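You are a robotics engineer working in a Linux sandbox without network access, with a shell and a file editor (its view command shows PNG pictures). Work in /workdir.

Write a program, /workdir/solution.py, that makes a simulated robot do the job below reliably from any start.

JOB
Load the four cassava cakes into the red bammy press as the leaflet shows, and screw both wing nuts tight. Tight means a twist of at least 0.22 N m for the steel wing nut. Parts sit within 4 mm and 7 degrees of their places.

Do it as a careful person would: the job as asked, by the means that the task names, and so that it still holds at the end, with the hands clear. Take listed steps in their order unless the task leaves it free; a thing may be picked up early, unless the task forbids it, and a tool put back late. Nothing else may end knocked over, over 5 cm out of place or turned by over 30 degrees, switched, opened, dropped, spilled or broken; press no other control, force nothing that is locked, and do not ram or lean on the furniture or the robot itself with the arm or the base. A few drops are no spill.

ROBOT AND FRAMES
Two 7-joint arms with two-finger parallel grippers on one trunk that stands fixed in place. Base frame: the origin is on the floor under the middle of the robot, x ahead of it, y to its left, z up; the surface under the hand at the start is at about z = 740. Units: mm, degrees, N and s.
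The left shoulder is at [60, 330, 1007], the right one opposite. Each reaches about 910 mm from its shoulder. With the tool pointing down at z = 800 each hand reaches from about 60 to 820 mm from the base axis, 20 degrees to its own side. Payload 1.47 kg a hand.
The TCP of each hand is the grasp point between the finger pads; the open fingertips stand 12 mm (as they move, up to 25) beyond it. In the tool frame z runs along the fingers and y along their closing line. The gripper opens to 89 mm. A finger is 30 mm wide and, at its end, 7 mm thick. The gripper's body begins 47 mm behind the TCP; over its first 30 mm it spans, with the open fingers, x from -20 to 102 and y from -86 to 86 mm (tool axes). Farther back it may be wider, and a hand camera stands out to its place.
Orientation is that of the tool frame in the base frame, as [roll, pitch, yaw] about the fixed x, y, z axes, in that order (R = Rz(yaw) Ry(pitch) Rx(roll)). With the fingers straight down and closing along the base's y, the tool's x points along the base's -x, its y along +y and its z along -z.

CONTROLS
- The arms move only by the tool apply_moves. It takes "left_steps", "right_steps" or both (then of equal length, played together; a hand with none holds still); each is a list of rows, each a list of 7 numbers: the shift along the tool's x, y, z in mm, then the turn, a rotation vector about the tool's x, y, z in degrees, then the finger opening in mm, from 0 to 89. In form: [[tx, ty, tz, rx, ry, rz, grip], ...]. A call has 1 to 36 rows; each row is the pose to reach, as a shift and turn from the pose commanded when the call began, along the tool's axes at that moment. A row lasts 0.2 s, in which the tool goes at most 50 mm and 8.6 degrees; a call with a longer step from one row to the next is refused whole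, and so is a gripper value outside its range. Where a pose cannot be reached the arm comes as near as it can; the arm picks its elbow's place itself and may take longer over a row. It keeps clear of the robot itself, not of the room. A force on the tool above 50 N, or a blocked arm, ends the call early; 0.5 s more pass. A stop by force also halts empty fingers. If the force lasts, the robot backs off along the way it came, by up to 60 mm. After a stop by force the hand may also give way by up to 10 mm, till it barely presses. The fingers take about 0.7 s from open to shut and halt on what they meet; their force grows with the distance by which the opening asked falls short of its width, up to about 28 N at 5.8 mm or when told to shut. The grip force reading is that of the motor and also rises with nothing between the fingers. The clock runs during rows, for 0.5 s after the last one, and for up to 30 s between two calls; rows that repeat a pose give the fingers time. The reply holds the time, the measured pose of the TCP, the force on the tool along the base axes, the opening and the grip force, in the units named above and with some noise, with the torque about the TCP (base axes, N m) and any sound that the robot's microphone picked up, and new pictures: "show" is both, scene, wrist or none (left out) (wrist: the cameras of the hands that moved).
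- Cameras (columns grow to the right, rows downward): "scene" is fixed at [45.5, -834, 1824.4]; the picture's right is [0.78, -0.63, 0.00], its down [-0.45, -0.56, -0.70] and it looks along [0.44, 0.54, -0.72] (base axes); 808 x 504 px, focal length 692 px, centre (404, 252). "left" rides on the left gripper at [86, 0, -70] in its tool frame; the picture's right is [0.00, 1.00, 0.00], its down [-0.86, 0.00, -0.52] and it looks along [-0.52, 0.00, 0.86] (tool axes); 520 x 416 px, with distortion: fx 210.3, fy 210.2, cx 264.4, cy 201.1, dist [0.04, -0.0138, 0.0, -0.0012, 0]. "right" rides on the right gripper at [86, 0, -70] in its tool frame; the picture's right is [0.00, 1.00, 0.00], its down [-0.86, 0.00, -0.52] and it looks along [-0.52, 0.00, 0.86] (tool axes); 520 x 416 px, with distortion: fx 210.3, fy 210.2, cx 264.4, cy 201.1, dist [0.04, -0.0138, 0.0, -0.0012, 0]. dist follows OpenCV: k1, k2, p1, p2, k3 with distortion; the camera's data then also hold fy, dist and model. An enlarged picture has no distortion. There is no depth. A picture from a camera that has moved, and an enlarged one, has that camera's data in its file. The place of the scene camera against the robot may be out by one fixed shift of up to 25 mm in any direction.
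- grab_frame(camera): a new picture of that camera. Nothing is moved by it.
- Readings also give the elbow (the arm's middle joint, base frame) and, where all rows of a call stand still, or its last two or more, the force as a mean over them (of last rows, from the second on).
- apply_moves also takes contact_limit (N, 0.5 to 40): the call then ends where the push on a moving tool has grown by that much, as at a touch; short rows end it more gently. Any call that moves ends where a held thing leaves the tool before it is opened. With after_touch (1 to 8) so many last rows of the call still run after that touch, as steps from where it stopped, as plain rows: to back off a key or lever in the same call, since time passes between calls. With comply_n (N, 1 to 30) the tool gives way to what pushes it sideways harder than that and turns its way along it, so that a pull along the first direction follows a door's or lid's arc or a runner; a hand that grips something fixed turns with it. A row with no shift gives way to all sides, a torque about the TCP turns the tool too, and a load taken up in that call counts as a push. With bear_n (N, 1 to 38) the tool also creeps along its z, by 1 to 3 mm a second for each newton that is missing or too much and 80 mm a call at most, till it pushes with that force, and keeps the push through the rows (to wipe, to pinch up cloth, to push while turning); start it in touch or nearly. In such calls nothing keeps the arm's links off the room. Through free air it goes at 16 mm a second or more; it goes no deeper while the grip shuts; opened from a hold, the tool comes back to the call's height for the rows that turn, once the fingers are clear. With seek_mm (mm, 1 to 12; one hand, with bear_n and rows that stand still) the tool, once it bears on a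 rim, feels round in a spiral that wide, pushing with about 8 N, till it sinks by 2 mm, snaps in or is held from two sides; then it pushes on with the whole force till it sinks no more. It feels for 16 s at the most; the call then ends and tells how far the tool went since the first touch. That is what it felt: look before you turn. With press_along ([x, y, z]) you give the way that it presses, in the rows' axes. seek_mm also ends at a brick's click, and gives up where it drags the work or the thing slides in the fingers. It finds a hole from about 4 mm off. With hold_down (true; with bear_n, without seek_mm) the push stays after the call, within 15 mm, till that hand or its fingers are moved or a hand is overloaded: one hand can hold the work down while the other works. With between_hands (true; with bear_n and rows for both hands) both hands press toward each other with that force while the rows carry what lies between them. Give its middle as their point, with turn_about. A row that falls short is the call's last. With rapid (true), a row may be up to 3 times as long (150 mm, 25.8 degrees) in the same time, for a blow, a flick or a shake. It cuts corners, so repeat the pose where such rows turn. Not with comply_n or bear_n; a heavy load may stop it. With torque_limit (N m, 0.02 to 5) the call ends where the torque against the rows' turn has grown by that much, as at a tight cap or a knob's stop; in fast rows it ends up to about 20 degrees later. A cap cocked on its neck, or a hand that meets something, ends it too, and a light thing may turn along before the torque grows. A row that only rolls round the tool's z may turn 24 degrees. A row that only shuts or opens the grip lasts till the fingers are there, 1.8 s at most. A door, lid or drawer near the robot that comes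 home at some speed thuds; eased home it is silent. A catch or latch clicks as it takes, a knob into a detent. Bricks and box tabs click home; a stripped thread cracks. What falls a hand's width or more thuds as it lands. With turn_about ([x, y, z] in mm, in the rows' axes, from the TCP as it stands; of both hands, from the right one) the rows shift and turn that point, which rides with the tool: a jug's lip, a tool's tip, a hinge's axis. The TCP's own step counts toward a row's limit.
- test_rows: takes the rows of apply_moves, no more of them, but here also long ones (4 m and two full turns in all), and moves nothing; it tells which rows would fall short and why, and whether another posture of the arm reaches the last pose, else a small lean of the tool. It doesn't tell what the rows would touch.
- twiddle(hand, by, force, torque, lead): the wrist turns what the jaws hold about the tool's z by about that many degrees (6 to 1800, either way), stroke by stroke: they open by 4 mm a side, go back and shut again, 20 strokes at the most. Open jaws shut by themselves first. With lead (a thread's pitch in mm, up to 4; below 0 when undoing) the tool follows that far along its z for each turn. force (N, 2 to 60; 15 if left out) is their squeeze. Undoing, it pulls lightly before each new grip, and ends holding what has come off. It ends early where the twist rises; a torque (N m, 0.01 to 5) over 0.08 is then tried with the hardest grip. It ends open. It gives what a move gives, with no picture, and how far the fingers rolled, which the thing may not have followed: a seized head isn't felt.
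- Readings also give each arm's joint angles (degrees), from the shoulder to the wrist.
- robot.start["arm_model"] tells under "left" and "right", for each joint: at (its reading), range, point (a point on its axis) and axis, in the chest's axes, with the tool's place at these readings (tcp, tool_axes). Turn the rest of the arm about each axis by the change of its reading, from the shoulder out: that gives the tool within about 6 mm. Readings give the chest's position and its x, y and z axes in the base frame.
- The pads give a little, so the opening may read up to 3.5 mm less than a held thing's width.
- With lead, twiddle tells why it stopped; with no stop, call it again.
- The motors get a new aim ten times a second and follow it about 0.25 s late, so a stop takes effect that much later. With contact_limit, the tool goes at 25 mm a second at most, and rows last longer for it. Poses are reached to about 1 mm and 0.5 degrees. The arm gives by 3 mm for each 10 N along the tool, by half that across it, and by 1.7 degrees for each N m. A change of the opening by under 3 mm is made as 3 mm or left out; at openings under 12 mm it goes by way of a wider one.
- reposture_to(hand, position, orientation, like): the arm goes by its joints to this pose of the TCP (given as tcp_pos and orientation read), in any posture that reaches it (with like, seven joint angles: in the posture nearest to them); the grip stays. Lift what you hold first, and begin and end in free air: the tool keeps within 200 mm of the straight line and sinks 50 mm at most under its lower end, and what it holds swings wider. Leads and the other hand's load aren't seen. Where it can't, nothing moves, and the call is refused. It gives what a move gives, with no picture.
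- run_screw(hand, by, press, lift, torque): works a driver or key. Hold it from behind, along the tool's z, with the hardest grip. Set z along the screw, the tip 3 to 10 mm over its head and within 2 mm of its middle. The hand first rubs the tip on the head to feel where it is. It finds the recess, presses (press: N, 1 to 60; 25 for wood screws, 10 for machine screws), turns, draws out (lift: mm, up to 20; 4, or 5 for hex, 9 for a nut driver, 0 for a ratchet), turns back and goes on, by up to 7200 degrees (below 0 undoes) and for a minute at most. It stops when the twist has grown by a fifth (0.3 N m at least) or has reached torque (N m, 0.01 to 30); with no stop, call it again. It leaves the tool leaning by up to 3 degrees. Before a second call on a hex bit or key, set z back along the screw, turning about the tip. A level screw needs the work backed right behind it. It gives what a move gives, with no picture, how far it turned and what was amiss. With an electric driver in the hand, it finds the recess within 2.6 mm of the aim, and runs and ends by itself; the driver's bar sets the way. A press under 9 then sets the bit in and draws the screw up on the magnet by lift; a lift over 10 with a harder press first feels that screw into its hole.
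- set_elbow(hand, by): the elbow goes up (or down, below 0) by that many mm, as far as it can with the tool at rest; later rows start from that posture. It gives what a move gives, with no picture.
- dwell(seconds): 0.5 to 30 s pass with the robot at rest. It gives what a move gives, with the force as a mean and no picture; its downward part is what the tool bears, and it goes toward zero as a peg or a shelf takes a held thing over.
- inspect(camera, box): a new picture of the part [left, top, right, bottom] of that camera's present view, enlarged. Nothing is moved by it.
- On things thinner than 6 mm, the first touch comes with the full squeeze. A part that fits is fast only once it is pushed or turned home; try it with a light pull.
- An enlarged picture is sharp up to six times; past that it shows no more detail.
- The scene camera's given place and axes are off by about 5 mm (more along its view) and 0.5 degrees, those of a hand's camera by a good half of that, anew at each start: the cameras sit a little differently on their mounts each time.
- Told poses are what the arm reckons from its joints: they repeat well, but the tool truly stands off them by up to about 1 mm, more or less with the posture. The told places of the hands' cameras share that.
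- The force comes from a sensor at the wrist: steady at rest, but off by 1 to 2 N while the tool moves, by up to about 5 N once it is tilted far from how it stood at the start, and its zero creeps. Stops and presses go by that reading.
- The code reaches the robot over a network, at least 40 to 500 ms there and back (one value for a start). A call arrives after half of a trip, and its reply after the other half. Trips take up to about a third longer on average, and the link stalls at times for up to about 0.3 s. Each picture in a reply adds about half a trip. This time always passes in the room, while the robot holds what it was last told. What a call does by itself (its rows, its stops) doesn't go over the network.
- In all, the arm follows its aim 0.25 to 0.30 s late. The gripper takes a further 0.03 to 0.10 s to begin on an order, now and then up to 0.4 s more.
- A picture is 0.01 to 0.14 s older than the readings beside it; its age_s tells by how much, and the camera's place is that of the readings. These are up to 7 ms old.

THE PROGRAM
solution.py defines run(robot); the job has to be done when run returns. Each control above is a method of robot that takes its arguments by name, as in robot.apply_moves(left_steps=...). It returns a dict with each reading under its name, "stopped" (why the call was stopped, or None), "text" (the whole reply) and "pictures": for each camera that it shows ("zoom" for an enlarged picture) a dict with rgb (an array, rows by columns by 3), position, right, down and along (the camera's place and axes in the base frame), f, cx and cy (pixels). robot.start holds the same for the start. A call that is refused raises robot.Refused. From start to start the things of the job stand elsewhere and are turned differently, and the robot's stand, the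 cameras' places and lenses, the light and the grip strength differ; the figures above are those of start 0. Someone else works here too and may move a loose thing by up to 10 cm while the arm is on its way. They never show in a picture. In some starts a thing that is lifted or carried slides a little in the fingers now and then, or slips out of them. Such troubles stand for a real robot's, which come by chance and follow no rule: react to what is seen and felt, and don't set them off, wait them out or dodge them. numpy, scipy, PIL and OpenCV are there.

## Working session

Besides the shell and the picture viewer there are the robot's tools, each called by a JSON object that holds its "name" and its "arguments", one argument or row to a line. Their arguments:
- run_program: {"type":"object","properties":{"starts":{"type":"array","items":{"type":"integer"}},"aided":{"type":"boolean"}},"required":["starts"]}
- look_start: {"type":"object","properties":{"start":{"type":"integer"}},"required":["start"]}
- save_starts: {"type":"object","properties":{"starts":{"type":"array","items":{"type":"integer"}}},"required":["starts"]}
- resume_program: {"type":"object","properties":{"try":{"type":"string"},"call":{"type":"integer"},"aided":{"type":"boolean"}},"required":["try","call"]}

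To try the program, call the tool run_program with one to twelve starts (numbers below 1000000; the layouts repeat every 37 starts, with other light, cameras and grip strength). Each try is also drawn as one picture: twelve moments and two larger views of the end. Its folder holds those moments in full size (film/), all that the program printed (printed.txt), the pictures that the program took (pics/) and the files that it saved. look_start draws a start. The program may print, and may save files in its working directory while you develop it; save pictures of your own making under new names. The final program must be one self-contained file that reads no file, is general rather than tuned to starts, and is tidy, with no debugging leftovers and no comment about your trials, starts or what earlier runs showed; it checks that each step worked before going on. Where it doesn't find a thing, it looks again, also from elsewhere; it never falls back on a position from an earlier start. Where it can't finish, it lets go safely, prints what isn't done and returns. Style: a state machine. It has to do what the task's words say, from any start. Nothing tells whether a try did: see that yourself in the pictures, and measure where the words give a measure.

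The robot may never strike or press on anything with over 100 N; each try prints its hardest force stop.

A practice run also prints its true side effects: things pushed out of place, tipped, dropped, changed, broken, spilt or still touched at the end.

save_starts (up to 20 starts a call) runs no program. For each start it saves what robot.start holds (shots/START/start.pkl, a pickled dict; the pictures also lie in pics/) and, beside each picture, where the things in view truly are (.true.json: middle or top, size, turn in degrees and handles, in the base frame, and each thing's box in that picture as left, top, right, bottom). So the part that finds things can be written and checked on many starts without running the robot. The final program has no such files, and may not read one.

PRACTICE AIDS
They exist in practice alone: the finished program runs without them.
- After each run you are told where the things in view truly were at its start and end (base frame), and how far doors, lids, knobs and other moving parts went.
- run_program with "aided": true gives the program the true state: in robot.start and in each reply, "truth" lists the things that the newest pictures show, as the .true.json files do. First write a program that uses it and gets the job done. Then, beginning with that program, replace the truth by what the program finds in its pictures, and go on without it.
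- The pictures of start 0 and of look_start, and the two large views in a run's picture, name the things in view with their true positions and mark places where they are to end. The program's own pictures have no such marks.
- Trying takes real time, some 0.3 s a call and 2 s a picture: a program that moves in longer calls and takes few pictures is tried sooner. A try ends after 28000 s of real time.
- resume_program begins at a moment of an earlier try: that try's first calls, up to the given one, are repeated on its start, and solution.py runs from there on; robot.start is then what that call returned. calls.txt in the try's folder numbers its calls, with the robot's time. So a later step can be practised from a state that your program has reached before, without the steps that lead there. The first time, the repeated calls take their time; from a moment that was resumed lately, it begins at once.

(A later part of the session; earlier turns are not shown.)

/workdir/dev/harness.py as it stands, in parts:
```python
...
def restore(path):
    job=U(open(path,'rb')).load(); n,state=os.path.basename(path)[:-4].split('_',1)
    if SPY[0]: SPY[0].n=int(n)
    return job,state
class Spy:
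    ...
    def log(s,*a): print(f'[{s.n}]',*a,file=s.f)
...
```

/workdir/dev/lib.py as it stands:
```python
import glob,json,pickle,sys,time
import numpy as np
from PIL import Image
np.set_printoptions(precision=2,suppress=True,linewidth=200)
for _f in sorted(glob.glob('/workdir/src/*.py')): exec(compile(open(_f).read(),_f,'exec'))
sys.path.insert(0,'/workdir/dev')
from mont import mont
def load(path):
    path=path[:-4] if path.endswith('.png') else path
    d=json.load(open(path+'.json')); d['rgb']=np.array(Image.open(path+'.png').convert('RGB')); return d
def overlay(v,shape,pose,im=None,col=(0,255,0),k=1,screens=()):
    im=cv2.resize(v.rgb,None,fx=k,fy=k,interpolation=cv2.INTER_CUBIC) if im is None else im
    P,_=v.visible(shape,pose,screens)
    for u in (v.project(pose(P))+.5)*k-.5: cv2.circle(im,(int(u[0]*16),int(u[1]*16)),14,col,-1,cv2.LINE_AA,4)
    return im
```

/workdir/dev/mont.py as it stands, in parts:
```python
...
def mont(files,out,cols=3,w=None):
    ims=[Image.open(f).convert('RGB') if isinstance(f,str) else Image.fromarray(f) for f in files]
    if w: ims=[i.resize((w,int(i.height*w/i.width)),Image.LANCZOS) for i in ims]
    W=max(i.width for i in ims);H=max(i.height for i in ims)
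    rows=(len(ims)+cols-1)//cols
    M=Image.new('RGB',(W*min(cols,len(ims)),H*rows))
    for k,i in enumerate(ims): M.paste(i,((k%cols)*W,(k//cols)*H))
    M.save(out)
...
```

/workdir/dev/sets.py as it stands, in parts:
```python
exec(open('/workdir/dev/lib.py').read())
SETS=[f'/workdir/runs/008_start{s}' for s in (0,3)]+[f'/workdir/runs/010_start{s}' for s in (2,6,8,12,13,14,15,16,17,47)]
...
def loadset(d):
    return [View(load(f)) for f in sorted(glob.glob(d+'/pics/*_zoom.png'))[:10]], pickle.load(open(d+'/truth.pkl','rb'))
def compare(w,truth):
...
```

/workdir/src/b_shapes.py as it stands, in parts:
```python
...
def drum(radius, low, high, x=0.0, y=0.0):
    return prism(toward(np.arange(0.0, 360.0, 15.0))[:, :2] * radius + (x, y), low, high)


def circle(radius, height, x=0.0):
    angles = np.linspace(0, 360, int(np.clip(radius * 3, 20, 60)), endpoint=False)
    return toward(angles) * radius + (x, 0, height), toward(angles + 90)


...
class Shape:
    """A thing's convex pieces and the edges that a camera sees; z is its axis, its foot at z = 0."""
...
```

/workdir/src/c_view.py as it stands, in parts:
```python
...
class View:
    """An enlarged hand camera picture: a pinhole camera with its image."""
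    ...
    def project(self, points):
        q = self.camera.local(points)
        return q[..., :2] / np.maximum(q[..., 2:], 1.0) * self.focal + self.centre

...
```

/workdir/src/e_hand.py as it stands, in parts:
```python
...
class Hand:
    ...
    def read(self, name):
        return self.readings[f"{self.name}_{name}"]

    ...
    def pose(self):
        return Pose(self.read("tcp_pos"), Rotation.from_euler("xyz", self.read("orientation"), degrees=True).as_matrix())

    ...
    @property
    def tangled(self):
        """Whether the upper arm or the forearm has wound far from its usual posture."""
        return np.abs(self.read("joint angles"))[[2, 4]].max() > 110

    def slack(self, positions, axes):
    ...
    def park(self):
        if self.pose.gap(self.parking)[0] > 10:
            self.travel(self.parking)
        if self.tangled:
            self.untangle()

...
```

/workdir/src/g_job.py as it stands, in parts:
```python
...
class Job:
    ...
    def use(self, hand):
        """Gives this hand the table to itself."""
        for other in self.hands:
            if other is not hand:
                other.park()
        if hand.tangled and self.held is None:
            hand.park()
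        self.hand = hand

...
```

```bash
cd /workdir; tail -n +32 runs/012_start0/log.txt | cut -c1-260; ls runs/012_start0/dbg; cat dev/mont.py
```

```text
[30] l apply 9  t62 [600.9, -20.9, 877.5] [-180.0, -0.1, -114.5] F [0.5, 0.3, 0.3] op 89.0 88.9 0.1 q [173, -67, -102, 72, -64, 86, -53] 
[31] l inspect [112, 42, 412, 282]
[32] l apply 15  t66 [578.9, -27.1, 877.9] [-179.9, 0.0, -34.6] F [0.1, -0.1, 0.3] op 89.0 88.9 0.0 q [172, -60, -108, 78, -56, 81, 28] 
[33] l inspect [112, 42, 412, 282]
[33] # calibrated left True [-0.05 -0.86 -9.1  -0.24  0.    0.5 ] [591.93 -70.12 740.  ]
[33] # missing [] [('b', 467, -140, 0), ('r', 438, 198, 0), ('r', 500, 282, 0), ('p', 672, -192, 0), ('r', 603, 245, 0), ('p', 712, -119, 0), ('p', 658, 133, 0), ('p', 723, -32, 0), ('n', 729, 124, 0), ('r', 707, 252, 0), ('c', 618, -463, 0), ('c', 618, -383, 
[33] == choose real 58
[33] # move ring left 3 14 [602.83 244.61 758.  ] tilt 0 0
[33] == fetch real 59
[34] l apply 16  t82 [603.4, 245.2, 841.9] [179.7, 0.1, -39.8] F [0.4, 0.0, 0.5] op 65.0 64.8 0.1 q [130, -59, -102, 103, -61, 74, 5] 
[35] l inspect [117, 81, 407, 313]
[35] # pick shift [-1.74 -0.    0.  ] 0.00023867655030167278
[36] l apply 3  t83 [600.3, 244.0, 815.3] [179.8, 0.0, -40.2] F [0.3, 0.0, 0.2] op 65.0 64.8 0.2 q [130, -60, -104, 104, -63, 71, 6] 
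[37] l apply 2  t84 [601.1, 244.6, 814.4] [-179.7, 0.0, -40.2] F [0.0, -0.1, 0.2] op 65.0 64.8 0.1 q [130, -60, -104, 105, -64, 71, 7] 
[38] l apply 11 {'contact_limit': 6} t87 [601.2, 244.3, 772.8] [-179.8, 0.1, -39.8] F [0.7, 0.1, 0.3] op 65.0 64.8 0.1 q [132, -63, -108, 105, -67, 67, 8] 
[39] l apply 1  t89 [601.4, 244.2, 773.9] [-179.7, 0.1, -39.8] F [0.6, 0.1, 0.2] op 42.0 50.8 27.7 q [132, -63, -108, 105, -67, 67, 8] 
[39] == carry real 73
[40] l apply 23  t95 [592.2, 29.4, 823.0] [179.7, -0.4, -60.2] F [0.1, 0.0, 0.0] op 42.0 50.8 27.7 q [162, -65, -107, 87, -63, 76, 2] 
[40] == set_in real 80
[41] l inspect [152, 148, 372, 324]
[41] # held 0.94 200 [ 0.39  0.27 -0.24] lean 0.8
[41] # target 0.94 69 [-0.06 -0.18 -0.41]
[42] l apply 5  t97 [592.3, 29.0, 803.6] [-179.4, 0.1, -60.2] F [0.8, 0.1, -0.5] op 42.0 50.8 27.7 q [163, -66, -109, 87, -64, 74, 2] 
[43] l apply 2  t98 [592.5, 29.0, 803.6] [-180.0, 0.3, -60.2] F [0.7, 0.4, -0.4] op 42.0 50.8 28.2 q [163, -66, -109, 86, -64, 75, 2] 
[44] l apply 9 {'contact_limit': 4} t101 [593.9, 28.4, 793.8] [-179.9, 0.2, -60.1] F [0.1, -0.2, 0.3] op 42.0 50.8 27.1 q [164, -67, -110, 86, -65, 74, 2] stopped in row 9 (left hand): the force on the tool changed by as much as was asked; the commanded pose n
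[44] # lowered: left 0.6 lift 0.0 off [ 1.27 -0.34  0.55]
[44] == release real 86
[45] l apply 1  t102 [593.0, 28.7, 793.8] [-179.9, 0.2, -60.1] F [0.4, 0.0, 0.0] op 59.0 58.8 0.0 q [163, -67, -109, 87, -65, 74, 2] 
[46] l apply 5  t104 [592.6, 28.8, 805.5] [-179.9, 0.2, -60.1] F [0.2, -0.1, 0.1] op 59.0 58.8 0.0 q [163, -66, -109, 87, -64, 75, 2] 
[47] l apply 4  t105 [593.0, 28.4, 863.9] [-179.8, 0.1, -60.2] F [0.7, 0.4, 0.2] op 59.0 58.8 0.0 q [163, -62, -105, 84, -60, 80, 0] 
[47] == check real 90
[48] l inspect [183, 132, 343, 260]
[48] # check 0.91 209 [ 0.24  0.23 -0.88] lean 0.2
[48] == choose real 90
[48] # move ring left 2 13 [497.91 281.78 758.  ] tilt 0 0
[48] == fetch real 91
[49] l apply 11  t109 [497.8, 281.9, 842.1] [-179.8, -0.3, -40.0] F [-0.1, -0.2, 0.0] op 65.0 64.8 0.1 q [106, -53, -90, 128, -60, 68, 8] 
[50] l inspect [117, 81, 407, 313]
[50] # pick shift [-0.41 -0.19  0.  ] 0.00018696148177339245
[51] l apply 3  t111 [497.4, 282.0, 815.0] [179.7, 0.2, -40.1] F [0.2, -0.1, 0.3] op 65.0 64.8 0.0 q [108, -54, -95, 129, -63, 65, 9] 
[52] l apply 11 {'contact_limit': 6} t114 [497.3, 280.9, 773.0] [-179.8, 0.2, -40.0] F [0.0, 0.0, 0.6] op 65.0 64.8 0.0 q [112, -56, -102, 129, -69, 62, 12] 
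[53] l apply 1  t115 [497.8, 281.7, 773.3] [-179.8, 0.2, -40.0] F [0.1, -0.2, 1.3] op 42.0 50.8 22.8 q [112, -57, -102, 129, -69, 62, 12] 
[53] == carry real 97
[54] l apply 22  t120 [592.3, -37.2, 822.3] [179.9, -0.4, -70.0] F [0.1, 0.3, -0.3] op 42.0 50.8 22.7 q [175, -67, -110, 75, -62, 78, -7] 
[54] == set_in real 103
[55] l inspect [152, 148, 372, 324]
[55] # held 0.94 196 [ 0.04  0.76 -0.09] lean 0.7
[55] # target 0.96 68 [ 0.14 -0.04 -0.23]
[56] l apply 5  t122 [593.2, -37.1, 803.7] [-179.9, 0.3, -70.4] F [0.0, -0.1, -0.3] op 42.0 50.8 22.5 q [175, -70, -110, 75, -65, 78, -7] 
[57] l apply 9 {'contact_limit': 4} t125 [593.0, -36.8, 793.3] [-179.9, 0.3, -69.9] F [-1.1, 0.6, 3.3] op 42.0 50.8 22.8 q [175, -70, -110, 75, -65, 77, -6] 
[57] # lowered: left 0.3 lift 0.0 off [-0.02  0.21  0.31]
[57] == release real 108
[58] l apply 1  t126 [592.9, -36.8, 793.2] [-179.9, 0.2, -69.9] F [-0.2, -0.1, -0.1] op 59.0 58.8 0.0 q [175, -70, -110, 75, -65, 77, -6] 
[59] l apply 5  t128 [592.9, -36.4, 803.0] [-179.8, 0.2, -69.9] F [0.1, 0.0, -0.2] op 59.0 58.8 0.0 q [175, -70, -110, 75, -65, 78, -6] 
[60] l apply 4  t130 [593.0, -37.3, 861.1] [-179.9, 0.2, -69.9] F [-0.3, 0.5, -0.1] op 59.0 58.8 0.0 q [175, -66, -107, 72, -62, 83, -8] 
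[60] == check real 110
[61] l inspect [178, 129, 348, 265]
[61] # check 0.9 210 [0.08 0.17 0.36] lean 0.2
[61] == choose real 111
[61] # move ring left 0 16 [706.   251.01 758.  ] tilt 10 10
[61] == fetch real 111
[62] l apply 12  t134 [703.2, 252.0, 845.7] [-179.9, -10.0, -20.0] F [-0.2, -0.3, -0.2] op 65.0 64.8 0.1 q [139, -63, -108, 87, -64, 66, 19] 
[63] l inspect [127, 99, 397, 315]
[63] # pick shift [0.07 1.   0.  ] 0.00018344594392355945
[64] l apply 3  t135 [704.1, 252.9, 817.6] [-179.9, -9.9, -20.1] F [0.1, -0.4, 0.1] op 65.0 64.8 0.1 q [139, -65, -110, 88, -66, 64, 20] 
[65] l apply 11 {'contact_limit': 6} t138 [704.7, 252.6, 775.2] [-179.9, -9.9, -20.1] F [0.0, -0.3, -0.2] op 65.0 64.8 0.1 q [140, -68, -113, 88, -70, 60, 21] 
[66] l apply 1  t140 [704.7, 252.6, 775.5] [-179.8, -10.0, -20.1] F [0.2, -0.3, 0.1] op 42.0 50.8 22.2 q [140, -68, -113, 88, -70, 60, 21] 
[66] == carry real 117
[67] l apply 23  t144 [650.6, -58.7, 836.1] [-180.0, -10.2, -42.0] F [-0.2, -0.2, -0.3] op 42.0 50.8 22.2 q [175, -84, -88, 66, -89, 84, 20] 
041.jpg
048.jpg
055.jpg
061.jpg
import sys
from PIL import Image
import numpy as np
def mont(files,out,cols=3,w=None):
    ims=[Image.open(f).convert('RGB') if isinstance(f,str) else Image.fromarray(f) for f in files]
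    if w: ims=[i.resize((w,int(i.height*w/i.width)),Image.LANCZOS) for i in ims]
    W=max(i.width for i in ims);H=max(i.height for i in ims)
    rows=(len(ims)+cols-1)//cols
    M=Image.new('RGB',(W*min(cols,len(ims)),H*rows))
    for k,i in enumerate(ims): M.paste(i,((k%cols)*W,(k//cols)*H))
    M.save(out)
if __name__=='__main__':
    mont(sys.argv[4:],sys.argv[1],int(sys.argv[2]),int(sys.argv[3]))
```

```bash
cd /workdir; head -n 32 runs/012_start0/log.txt | grep -v inspect | cut -c1-200; cat dev/kin.py; python dev/mont.py /tmp/m.png 2 600 runs/012_start0/dbg/*.jpg
```

```text
[0] == survey real 0
[1] r apply 21  t5 [298.7, -560.5, 1077.2] [-179.8, -0.1, 76.1] F [0.2, 0.1, -0.3] op 88.9 88.9 0.1 q [-8, -33, -27, 125, -14, 85, -105] 
[2] l apply 6  t7 [482.7, 263.4, 1083.8] [180.0, 0.1, -164.6] F [0.0, 0.2, 0.2] op 89.0 88.9 0.2 q [91, -31, -63, 107, -27, 88, -132] 
[5] l apply 9  t10 [665.2, 202.2, 1066.5] [179.8, 19.8, -171.1] F [-0.6, -0.1, 0.1] op 89.0 88.9 0.1 q [139, -31, -106, 88, -44, 70, -134] 
[8] l apply 20  t15 [299.1, 559.4, 1075.1] [-179.9, -0.3, -76.1] F [0.2, 0.0, 0.2] op 89.0 88.9 0.0 q [26, -49, -45, 124, -32, 95, -86] 
[9] r apply 19  t20 [492.8, -129.8, 1082.8] [-179.7, 0.1, -179.7] F [-0.5, 0.2, -0.1] op 89.0 88.9 0.1 q [30, 0, -5, 98, 0, 82, -155] 
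[12] r apply 8  t23 [676.0, -160.3, 1067.4] [179.8, 20.0, 174.4] F [0.1, -0.4, 0.1] op 89.0 88.9 0.1 q [25, 17, -8, 85, -6, 60, -155] 
[15] r apply 14  t27 [682.6, -512.6, 1081.2] [179.8, 10.3, 144.4] F [0.0, -0.3, -0.1] op 89.0 88.9 0.0 q [-3, 30, -19, 61, 7, 80, -164] 
[18] r apply 9  t30 [468.3, -530.3, 1085.2] [-179.7, -0.2, 129.9] F [-0.1, -0.1, -0.3] op 89.0 88.9 0.1 q [-3, -5, -22, 102, -2, 82, -154] 
[21] r apply 19  t40 [607.3, -100.1, 877.2] [180.0, 0.3, -176.7] F [0.1, 0.4, -0.1] op 89.0 88.9 0.1 q [25, 28, -3, 94, 1, 58, -161] 
[23] r apply 15  t44 [593.2, -118.1, 878.4] [-179.8, 0.0, 103.3] F [0.0, 0.4, 0.5] op 89.0 88.9 0.0 q [36, 26, -16, 99, 8, 57, -87] 
[25] r apply 15  t48 [572.2, -107.8, 877.8] [-179.8, 0.1, 23.7] F [-0.6, -0.5, -0.1] op 89.0 88.9 0.0 q [49, 25, -29, 103, 14, 56, -10] 
[26] # calibrated right True [-0.71  2.46  1.45 -0.09 -0.26 -0.06] [593.14 -70.25 740.  ]
[27] r apply 21  t53 [298.9, -559.7, 1078.1] [-180.0, 0.1, 76.3] F [0.0, 0.3, -0.4] op 89.0 88.9 0.1 q [18, -44, -41, 124, -27, 92, -91] 
[28] l apply 26  t59 [608.5, -29.6, 877.2] [179.8, 0.1, -154.5] F [-0.1, 0.4, 0.2] op 89.0 88.9 0.1 q [176, -70, -100, 67, -68, 89, -94] 
[30] l apply 9  t62 [600.9, -20.9, 877.5] [-180.0, -0.1, -114.5] F [0.5, 0.3, 0.3] op 89.0 88.9 0.1 q [173, -67, -102, 72, -64, 86, -53] 
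import numpy as np
from scipy.spatial.transform import Rotation as Rot
def rot(axis,deg):
    a=np.radians(deg); x,y,z=axis
    K=np.array([[0,-z,y],[z,0,-x],[-y,x,0]])
    return np.eye(3)+np.sin(a)*K+(1-np.cos(a))*K@K
class Arm:
    def __init__(s,start,h):
        m=start['arm_model'][h]
        C=np.array(start['chest axes'],float).T; c=np.array(start['chest position'],float)
        s.at=np.array(m['at']); s.lo,s.hi=np.array(m['range']).T
        s.pt=np.array(m['point'])@C.T+c; s.ax=np.array(m['axis'])@C.T; s.ax/=np.linalg.norm(s.ax,axis=1)[:,None]
        s.p=C@m['tcp']+c; s.R=C@np.array(m['tool_axes']).T
    def fk(s,q):
        R=np.eye(3); t=np.zeros(3); P=[];A=[]
        for i in range(7):
            P.append(R@s.pt[i]+t); A.append(R@s.ax[i])
            Ri=rot(s.ax[i],q[i]-s.at[i]); t=t+R@(s.pt[i]-Ri@s.pt[i]); R=R@Ri
        return R@s.p+t,R@s.R,np.array(P),np.array(A)
    def ik(s,p,R,q,it=60):
        q=np.array(q,float)
        for _ in range(it):
            p0,R0,P,A=s.fk(q)
            e=np.r_[p-p0,200*Rot.from_matrix(R@R0.T).as_rotvec()]
            if np.linalg.norm(e)<.05: break
            J=np.vstack([np.cross(A,p0-P).T,200*A.T])
            dq=np.degrees(J.T@np.linalg.solve(J@J.T+25*np.eye(6),e))
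            q=np.clip(q+dq*min(1,15/np.abs(dq).max()),s.lo,s.hi)
        return q,np.linalg.norm(e)
```

View /workdir/runs/012_start0/film.png

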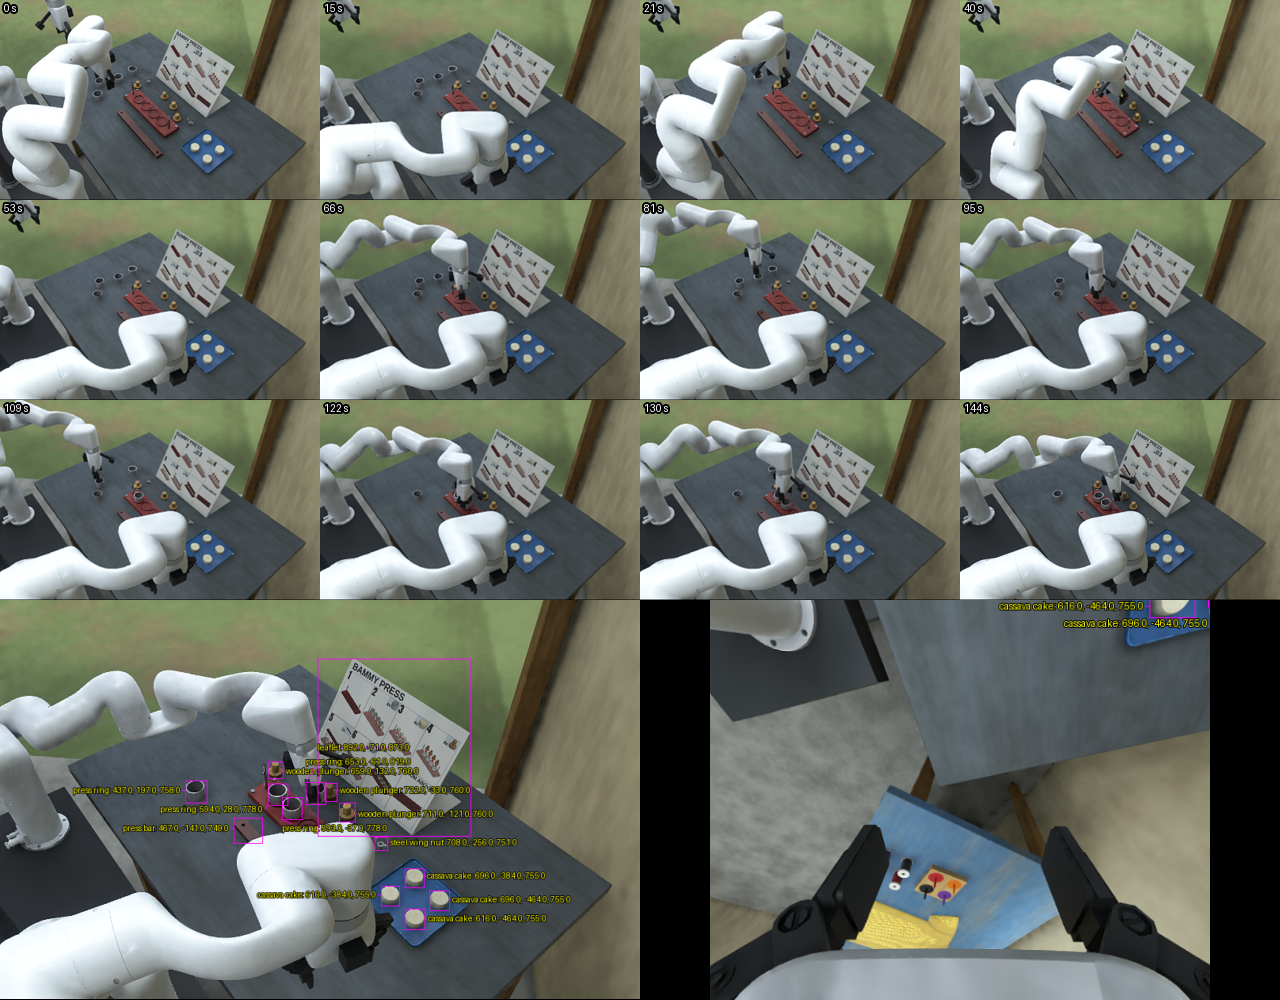

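View /tmp/m.png

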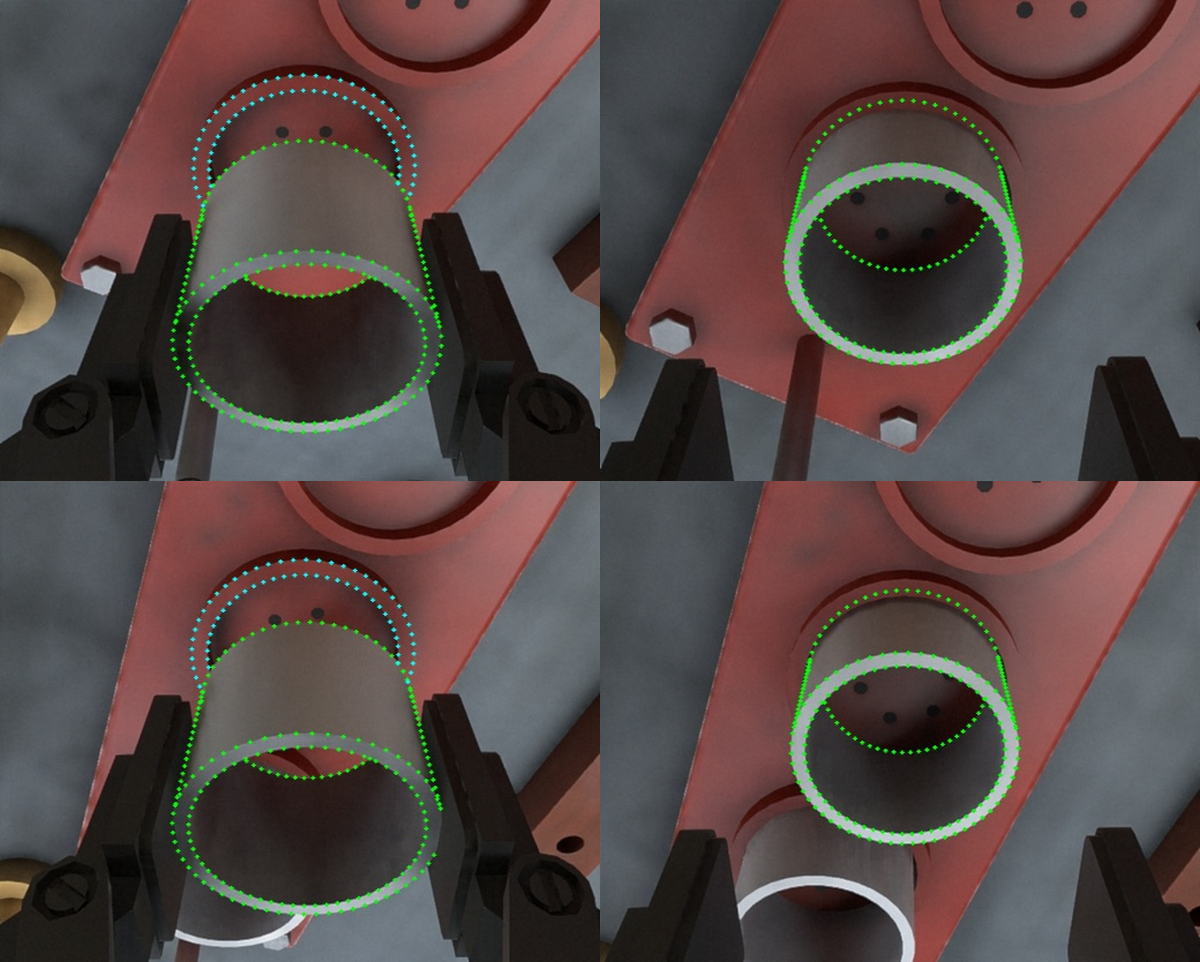

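```bash
cd /workdir; python - <<'EOF'
p='/workdir/src/e_hand.py'; s=open(p).read()
s=s.replace('''        """Whether the upper arm or the forearm has wound far from its usual posture."""
        return np.abs(self.read("joint angles"))[[2, 4]].max() > 110
''','''        """How far the upper arm has wound out of the posture with the elbow on top."""
        return abs(self.read("joint angles")[2])
''').replace("def tangled(self)","def winding(self)").replace("if self.tangled:","if self.winding > 20:")
open(p,'w').write(s)
p='/workdir/src/g_job.py'; s=open(p).read()
s=s.replace("if hand.tangled and self.held is None:","if hand.winding > (50 if hand is self.hand else 20):")
open(p,'w').write(s)
EOF
cat > dev/lg.sh <<'EOF'
#!/bin/bash
# notes-only view of a log: lg.sh run [from]
f=/workdir/runs/$1*/log.txt
grep -E '^\[[0-9]+\] (#|REF|   )|stopped|SOUND|repos' $f | awk -v n=${2:-0} '{k=substr($1,2,length($1)-2)+0} k>=n' | sed -E 's/stopped in row ([0-9]+) \((left|right) hand\): the force on the tool changed.*/TOUCH r\1/' | cut -c1-${3:-200}
EOF
chmod +x dev/lg.sh
```

```text
(no output)
```

{"name": "run_program", "arguments": {
  "starts": [0],
  "aided": true
}}

```text
start 0: the program ran to its end; ended at 357 s after 175 calls; force stops 0; side effects: bam plunger is still touched; picture: runs/013_start0/film.png
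truly, at the start (base frame, mm): press ring middle [602.0, 244.0, 758.0], turned 135.0 degrees; cassava cake middle [616.0, -384.0, 755.0], turned -90.0 degrees; wooden plunger middle [659.0, 132.0, 760.0], turned -44.0 degrees; press ring middle [437.0, 197.0, 758.0], turned -73.0 degrees; cassava cake middle [616.0, -464.0, 755.0], turned -90.0 degrees; wooden plunger middle [722.0, -33.0, 760.0], turned -78.0 degrees; press ring middle [707.0, 251.0, 758.0], turned 71.0 degrees; cassava cake middle [696.0, -384.0, 755.0], turned -90.0 degrees; wooden plunger middle [711.0, -121.0, 760.0], turned -113.0 degrees; press ring middle [498.0, 281.0, 758.0], turned -44.0 degrees; cassava cake middle [696.0, -464.0, 755.0], turned -90.0 degrees; wooden plunger middle [673.0, -193.0, 760.0], turned -79.0 degrees; press bar middle [467.0, -141.0, 749.0], turned -91.0 degrees; steel wing nut middle [728.0, 122.0, 751.0], turned -105.0 degrees; steel wing nut middle [708.0, -256.0, 751.0], turned -90.0 degrees
truly, at the end (base frame, mm): press ring middle [593.0, 29.0, 778.0], turned 114.0 degrees; cassava cake middle [593.0, -102.0, 771.0], turned -71.0 degrees; wooden plunger middle [659.0, 132.0, 760.0], turned -44.0 degrees; press ring middle [593.0, -103.0, 778.0], turned -101.0 degrees; cassava cake middle [593.0, -169.0, 771.0], turned -80.0 degrees; wooden plunger middle [722.0, -33.0, 760.0], turned -78.0 degrees; press ring middle [592.0, -169.0, 778.0], turned 40.0 degrees; cassava cake middle [593.0, 29.0, 783.0], turned -57.0 degrees; wooden plunger middle [591.0, -168.0, 814.0], turned -112.0 degrees; press ring middle [593.0, -37.0, 778.0], turned -73.0 degrees; cassava cake middle [593.0, -37.0, 780.0], turned -55.0 degrees; wooden plunger middle [673.0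, -193.0, 760.0], turned -79.0 degrees; press bar middle [467.0, -141.0, 749.0], turned -91.0 degrees; steel wing nut middle [728.0, 122.0, 751.0], turned -105.0 degrees; steel wing nut middle [708.0, -256.0, 751.0], turned -90.0 degrees; blue enamel tray middle [656.0, -424.0, 746.0], turned -90.0 degrees
Trouble in step 'set_in': the plunger does not go in
real 308 287 calls 175
```

```bash
cd /workdir; dev/lg.sh 013 36 | grep -v "pick shift"; ls runs/013_start0/dbg; grep -E "^\[(9[0-9]|10[0-5]|17[0-9])\]" runs/013_start0/log.txt | grep -v '#' | cut -c1-220
```

```text
[37] # calibrated left True [ 0.15 -1.01 -9.03 -0.3  -0.04  0.44] [591.9  -70.17 740.  ]
[37] # missing [] [('b', 467, -141, 0), ('r', 438, 197, 0), ('r', 500, 281, 0), ('p', 673, -192, 0), ('r', 603, 244, 0), ('p', 713, -120, 0), ('p', 658, 132, 0), ('p', 724, -32, 0), ('n', 729, 123, 0)
[37] # move ring left 3 14 [603.11 243.7  758.  ] tilt 0 0
[44] # held 0.93 195 [ 0.04  1.13 -0.1 ] lean 0.5
[44] # target 0.94 71 [-0.24  0.03 -0.32]
[49] l apply 9 {'contact_limit': 4} t114 [592.6, 29.5, 793.4] [179.7, -0.2, -60.3] F [0.0, 0.2, 0.4] op 42.0 50.8 27.8 q [25, 39, 5, 92, -4, 50, -29] TOUCH r9
[49] # lowered: left 0.5 lift 0.0 off [-0.28 -0.25  0.53]
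[53] # check 0.91 209 [ 0.22 -0.13  0.27] lean 0.2
[53] # move ring left 2 13 [497.69 281.83 758.  ] tilt 0 0
[60] # held 0.95 192 [0.28 1.25 0.03] lean 0.3
[60] # target 0.93 70 [-0.04 -0.28 -0.28]
[65] # lowered: left 0.3 lift 0.0 off [0.19 0.03 0.25]
[69] # check 0.92 210 [0.27 0.03 0.52] lean 0.2
[69] # move ring left 0 17 [706.12 251.14 758.  ] tilt 10 10
[76] # held 0.96 203 [-0.25  0.73  0.21] lean 0.2
[76] # target 0.99 98 [ 0.47 -0.03 -0.48]
[81] l apply 9 {'contact_limit': 4} t169 [591.4, -167.6, 795.3] [-179.9, -10.4, -50.3] F [-0.2, -0.3, 0.3] op 42.0 50.8 22.4 q [40, 56, 5, 63, -3, 50, -6] TOUCH r9
[81] # lowered: left 0.1 lift 0.0 off [ 0.02 -0.36  0.13]
[85] # check 0.91 212 [ 0.56 -0.43  0.3 ] lean 0.1
[85] # move ring right 1 13 [435.62 197.2  758.  ] tilt 0 0
[93] # held 0.94 195 [ 0.52  0.43 -0.15] lean 0.5
[93] # target 0.92 72 [ 1.31 -0.12 -0.04]
[95] # lowered: left 0.2 lift 0.0 off [0.61 0.16 0.19]
[99] # check 0.93 209 [ 0.71 -0.07  0.1 ] lean 0.1
[99] # move cake right 1 16 [ 618.01 -383.69  755.  ] tilt 0 0
[106] # held 0.69 90 [-5.59  0.25  2.27] lean 16.9
[106] # target 0.88 154 [0.6  0.02 0.57]
[111] # lowered: left 0.0 lift 29.3 off [0.28 0.23 0.01]
[115] # check 1.0 49 [-0.53  1.83  1.99] lean 1.6
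[115] # move cake right 3 16 [ 696.58 -384.05  755.  ] tilt 0 0
[123] # held 0.57 110 [12.1   1.82 10.37] lean 18.4
[123] # target 0.82 113 [0.84 0.29 0.78]
[128] # lowered: left -0.1 lift 19.5 off [-0.27 -0.08 -0.1 ]
[132] # check 0.29 42 [-0.67 -0.58 -0.27] lean 4.5
[132] # move cake right 0 16 [ 616.09 -463.25  755.  ] tilt 0 0
[139] # held 0.69 98 [-4.63  0.26  5.9 ] lean 18.3
[139] # target 0.86 145 [1.35 0.23 0.51]
[144] # lowered: left 0.9 lift 26.9 off [0.34 0.3  0.9 ]
[148] # check 0.6 73 [-0.18  0.18  2.51] lean 1.8
[148] # move cake right 2 16 [ 696.28 -464.25  755.  ] tilt 0 0
[155] # held 0.63 98 [-5.06  0.25  2.91] lean 13.3
[155] # target 0.85 155 [1.08 0.46 0.25]
[160] # lowered: left -0.0 lift 28.4 off [-0.64  0.17 -0.01]
[164] # check 0.65 74 [ 0.2  -1.03 -0.28] lean 1.6
[164] # move plunger right 0 18 [ 712.52 -119.81  760.  ] tilt 10 10
[171] # held 0.81 138 [-0.81  0.14  0.49] lean 0.9
[171] # target 0.72 162 [0.73 1.24 0.36]
[174] r apply 13 {'contact_limit': 4} t348 [590.6, -166.1, 845.1] [-180.0, 9.0, 129.6] F [-0.5, -0.2, 1.4] op 13.0 22.0 27.2 q [0, 24, 22, 109, -24, 48, -94] TOUCH r3
[174] # lowered: left 17.2 lift 0.0 off [-0.18 -0.05 17.16]
[175] r apply 2 {'bear_n': 6, 'seek_mm': 4} t357 [590.3, -167.2, 838.4] [179.5, 8.9, 129.8] F [0.3, -0.5, 1.1] op 13.0 22.0 27.4 q [-1, 24, 22, 110, -24, 46, -94] stopped in row 2 (right hand): it san
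[175]     {'stopped': 'stopped in row 2 (right hand): it sank and bears again, or is held from two sides; the commanded pose is now the measured one', 'clock': 357.4, 'the right tool went since the fi
[175] # sought: left 10.5 off [-0.48 -1.15 10.46]
044.jpg
053.jpg
060.jpg
069.jpg
076.jpg
085.jpg
093.jpg
099.jpg
106.jpg
115.jpg
123.jpg
132.jpg
139.jpg
148.jpg
155.jpg
164.jpg
171.jpg
[90] r apply 11 {'contact_limit': 6} t193 [436.8, 197.3, 773.3] [-180.0, 0.4, 150.0] F [-0.1, -0.2, 0.4] op 65.0 64.8 0.0 q [33, 52, 31, 78, -30, 57, -80] 
[91] r apply 1  t195 [436.9, 197.5, 773.7] [-180.0, 0.4, 150.0] F [-0.2, 0.0, 0.3] op 42.0 49.7 28.0 q [33, 52, 31, 78, -30, 57, -80] 
[91] == carry real 160
[92] r apply 22  t201 [592.1, -103.8, 821.6] [179.9, 0.0, 119.9] F [-0.1, 0.1, 0.4] op 42.0 49.7 27.1 q [1, 33, 26, 100, -18, 51, -85] 
[92] == set_in real 166
[93] r inspect [152, 148, 372, 324]
[94] r apply 5  t203 [592.9, -103.6, 803.5] [-179.7, 0.6, 119.8] F [0.0, -0.2, -0.2] op 42.0 49.7 27.1 q [2, 35, 25, 100, -19, 49, -84] 
[95] r apply 8 {'contact_limit': 4} t205 [593.5, -103.6, 793.7] [179.9, 0.4, 119.9] F [-0.4, -0.3, 3.4] op 42.0 49.7 27.8 q [2, 36, 24, 101, -20, 48, -84] 
[95] == release real 172
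[96] r apply 1  t206 [593.4, -103.6, 791.5] [179.9, 0.4, 119.9] F [0.0, -0.1, 0.3] op 59.0 58.8 0.0 q [2, 36, 24, 101, -20, 47, -84] 
[97] r apply 5  t208 [592.7, -104.3, 803.1] [179.9, 0.4, 119.9] F [-0.1, -0.1, 0.4] op 59.0 58.8 0.1 q [2, 35, 25, 101, -19, 48, -84] 
[98] r apply 4  t210 [593.0, -104.0, 861.2] [179.9, 0.4, 119.8] F [-0.3, -0.2, 0.1] op 59.0 58.8 0.0 q [0, 29, 27, 98, -16, 56, -86] 
[98] == check real 175
[99] r inspect [177, 128, 347, 264]
[99] == choose real 176
[99] == fetch real 176
[100] r apply 16  t214 [618.9, -383.4, 846.7] [-179.6, -0.1, 90.2] F [-0.2, -0.3, 0.7] op 56.0 55.6 0.1 q [-19, 26, 15, 104, -8, 52, -90] 
[101] r inspect [127, 85, 397, 301]
[102] r apply 3  t216 [616.6, -383.4, 819.0] [179.7, -0.1, 89.7] F [0.0, -0.1, 0.6] op 56.0 55.6 0.1 q [-19, 28, 15, 106, -9, 47, -89] 
[103] r apply 11 {'contact_limit': 6} t219 [616.3, -383.6, 776.9] [-179.9, 0.3, 90.3] F [0.0, -0.4, 0.3] op 56.0 55.6 0.0 q [-18, 32, 13, 107, -11, 42, -88] 
[104] r apply 1  t220 [616.6, -383.3, 777.4] [-180.0, 0.3, 90.3] F [0.3, -0.4, 1.1] op 38.5 37.4 3.1 q [-18, 32, 13, 107, -11, 42, -88] 
[104] == carry real 183
[105] r apply 20  t225 [593.2, -103.5, 851.3] [179.8, -0.1, 119.7] F [-0.3, 0.0, 0.1] op 38.5 37.4 3.3 q [-1, 31, 29, 99, -18, 55, -86] 
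[105] == set_in real 189
[170] r apply 12  t343 [590.2, -166.9, 862.8] [179.8, 10.1, 129.7] F [-0.5, -0.3, -0.1] op 13.0 22.0 27.6 q [0, 22, 23, 109, -24, 50, -94] 
[170] == set_in real 289
[171] r inspect [157, 135, 367, 303]
[172] r apply 4  t345 [591.3, -166.3, 845.8] [179.9, 9.1, 129.6] F [0.4, -0.5, 2.5] op 13.0 22.0 27.5 q [0, 24, 22, 109, -24, 48, -94] 
[173] r apply 2  t346 [590.8, -166.0, 845.4] [-180.0, 9.0, 129.6] F [-0.5, -0.3, 2.8] op 13.0 22.0 27.6 q [0, 24, 22, 109, -24, 48, -94] 
[174] r apply 13 {'contact_limit': 4} t348 [590.6, -166.1, 845.1] [-180.0, 9.0, 129.6] F [-0.5, -0.2, 1.4] op 13.0 22.0 27.2 q [0, 24, 22, 109, -24, 48, -94] stopped in row 3 (right hand): the force on the tool changed b
[175] r apply 2 {'bear_n': 6, 'seek_mm': 4} t357 [590.3, -167.2, 838.4] [179.5, 8.9, 129.8] F [0.3, -0.5, 1.1] op 13.0 22.0 27.4 q [-1, 24, 22, 110, -24, 46, -94] stopped in row 2 (right hand): it sank and bears again, o
[175]     {'stopped': 'stopped in row 2 (right hand): it sank and bears again, or is held from two sides; the commanded pose is now the measured one', 'clock': 357.4, 'the right tool went since the first touch': [-0.8, -
```

```bash
cd /workdir; d=runs/013_start0/dbg; python dev/mont.py /tmp/m.png 3 480 $d/{106,115,123,132,139,148,155,164,171}.jpg; grep -E "^(106|115|123|132|139|148|155|164|171) " runs/013_start0/truth.txt | cut -c1-330
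```

```text
106 [('ring', [593.0, 29.0, 778.0], 115.0, 0), ('cake', [593.0, -104.0, 829.0], -61.0, 0), ('plunger', [659.0, 132.0, 760.0], -44.0, 0), ('ring', [594.0, -104.0, 778.0], -103.0, 0), ('cake', [616.0, -464.0, 755.0], -90.0, 0), ('plunger', [722.0, -33.0, 760.0], -78.0, 0), ('ring', [593.0, -170.0, 778.0], 41.0, 0), ('cake', [696.0
115 [('ring', [593.0, 29.0, 778.0], 115.0, 0), ('cake', [593.0, -102.0, 771.0], -71.0, 0), ('plunger', [659.0, 132.0, 760.0], -44.0, 0), ('ring', [593.0, -103.0, 778.0], -101.0, 0), ('cake', [616.0, -464.0, 755.0], -90.0, 0), ('plunger', [722.0, -33.0, 760.0], -78.0, 0), ('ring', [593.0, -170.0, 778.0], 41.0, 0), ('cake', [696.0
123 [('ring', [593.0, 29.0, 778.0], 115.0, 0), ('cake', [593.0, -102.0, 771.0], -71.0, 0), ('plunger', [659.0, 132.0, 760.0], -44.0, 0), ('ring', [593.0, -103.0, 778.0], -101.0, 0), ('cake', [616.0, -464.0, 755.0], -90.0, 0), ('plunger', [722.0, -33.0, 760.0], -78.0, 0), ('ring', [593.0, -170.0, 778.0], 41.0, 0), ('cake', [593.0
132 [('ring', [593.0, 29.0, 778.0], 114.0, 0), ('cake', [593.0, -102.0, 771.0], -71.0, 0), ('plunger', [659.0, 132.0, 760.0], -44.0, 0), ('ring', [593.0, -103.0, 778.0], -101.0, 0), ('cake', [616.0, -464.0, 755.0], -90.0, 0), ('plunger', [722.0, -33.0, 760.0], -78.0, 0), ('ring', [593.0, -170.0, 778.0], 41.0, 0), ('cake', [593.0
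139 [('ring', [593.0, 29.0, 778.0], 114.0, 0), ('cake', [593.0, -102.0, 771.0], -71.0, 0), ('plunger', [659.0, 132.0, 760.0], -44.0, 0), ('ring', [593.0, -103.0, 778.0], -101.0, 0), ('cake', [592.0, -169.0, 824.0], -64.0, 0), ('plunger', [722.0, -33.0, 760.0], -78.0, 0), ('ring', [593.0, -170.0, 778.0], 41.0, 0), ('cake', [593.0
148 [('ring', [593.0, 29.0, 778.0], 114.0, 0), ('cake', [593.0, -102.0, 771.0], -71.0, 0), ('plunger', [659.0, 132.0, 760.0], -44.0, 0), ('ring', [593.0, -103.0, 778.0], -101.0, 0), ('cake', [593.0, -169.0, 780.0], -85.0, 37), ('plunger', [722.0, -33.0, 760.0], -78.0, 0), ('ring', [593.0, -169.0, 778.0], 39.0, 0), ('cake', [593.
155 [('ring', [593.0, 29.0, 778.0], 114.0, 0), ('cake', [593.0, -102.0, 771.0], -71.0, 0), ('plunger', [659.0, 132.0, 760.0], -44.0, 0), ('ring', [593.0, -103.0, 778.0], -101.0, 0), ('cake', [593.0, -169.0, 780.0], -85.0, 37), ('plunger', [722.0, -33.0, 760.0], -78.0, 0), ('ring', [593.0, -169.0, 778.0], 39.0, 0), ('cake', [593.
164 [('ring', [593.0, 29.0, 778.0], 114.0, 0), ('cake', [593.0, -102.0, 771.0], -71.0, 0), ('plunger', [659.0, 132.0, 760.0], -44.0, 0), ('ring', [593.0, -103.0, 778.0], -101.0, 0), ('cake', [593.0, -169.0, 780.0], -85.0, 37), ('plunger', [722.0, -33.0, 760.0], -78.0, 0), ('ring', [593.0, -169.0, 778.0], 39.0, 0), ('cake', [593.
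171 [('ring', [593.0, 29.0, 778.0], 114.0, 0), ('cake', [593.0, -102.0, 771.0], -71.0, 0), ('plunger', [659.0, 132.0, 760.0], -44.0, 0), ('ring', [593.0, -103.0, 778.0], -101.0, 0), ('cake', [593.0, -169.0, 780.0], -85.0, 37), ('plunger', [722.0, -33.0, 760.0], -78.0, 0), ('ring', [593.0, -169.0, 778.0], 39.0, 0), ('cake', [593.
```

View /tmp/m.png

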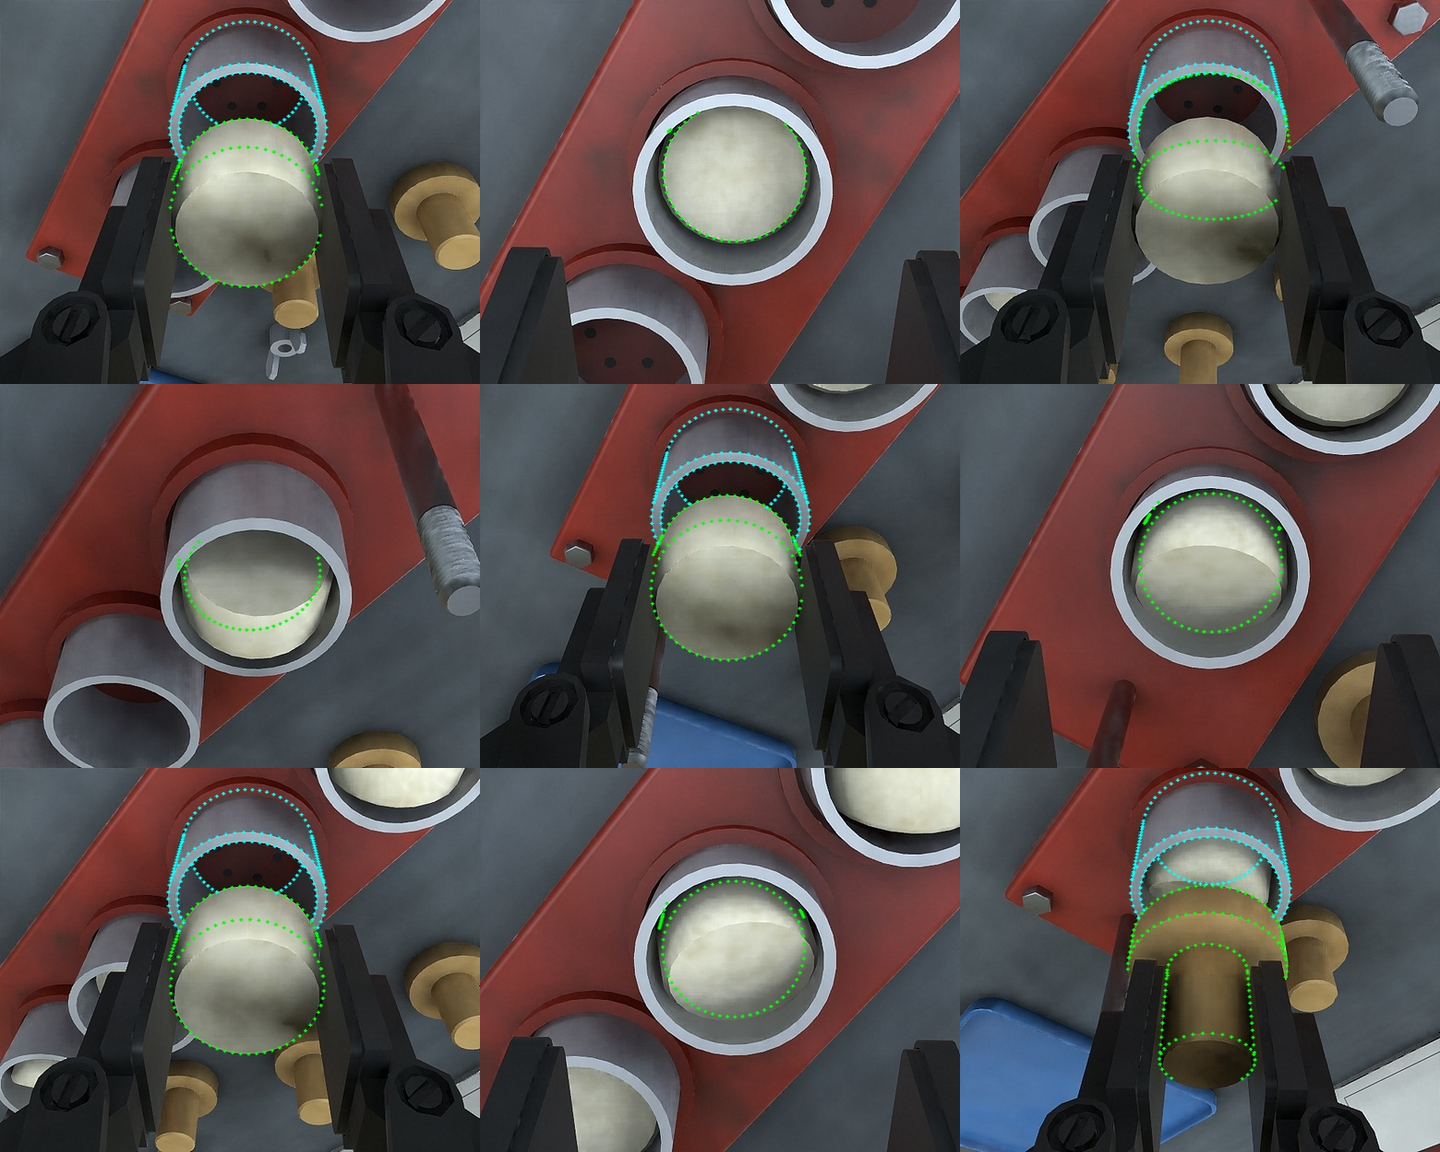

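```bash
cd /workdir; ls runs/013_start0/pics | sed -n '1,4p;60,70p'; cat > /tmp/t1.py <<'EOF'
exec(open('/workdir/dev/lib.py').read())
import harness; harness.NS=globals()
R='/workdir/runs/013_start0'
def zooms(R):
    ns=[int(l[1:l.index(']')]) for l in open(R+'/log.txt') if ' inspect ' in l]
    return dict(zip(ns,sorted(glob.glob(R+'/pics/*_zoom.png'))))
Z=zooms(R); ims=[]
for n in (106,123):
    job,_=harness.restore(f'{R}/st/{n-1:03d}_set_in.pkl'); h=job.hand
    v=View(load(Z[n]),h.correction); print(v.rgb.shape,v.focal)
    P=h.pose@job.held
    sh=Shape([drum(1,0,1)],[circle(19.2,22),circle(21,11),circle(19.2,0)])
    im=overlay(v,sh,P,k=2); c=(v.project(P([0,0,11]))*2).astype(int)
    ims.append(im[c[1]-380:c[1]+380,c[0]-350:c[0]+350])
mont(ims,'/tmp/m.png',2)
EOF
python /tmp/t1.py
```

```text
000_left.json
000_left.png
000_right.json
000_right.png
107_zoom.png
111_zoom.json
111_zoom.png
117_zoom.json
117_zoom.png
124_zoom.json
124_zoom.png
126_zoom.json
126_zoom.png
132_zoom.json
132_zoom.png
(417, 520, 3) 502.3
(417, 520, 3) 502.3
```

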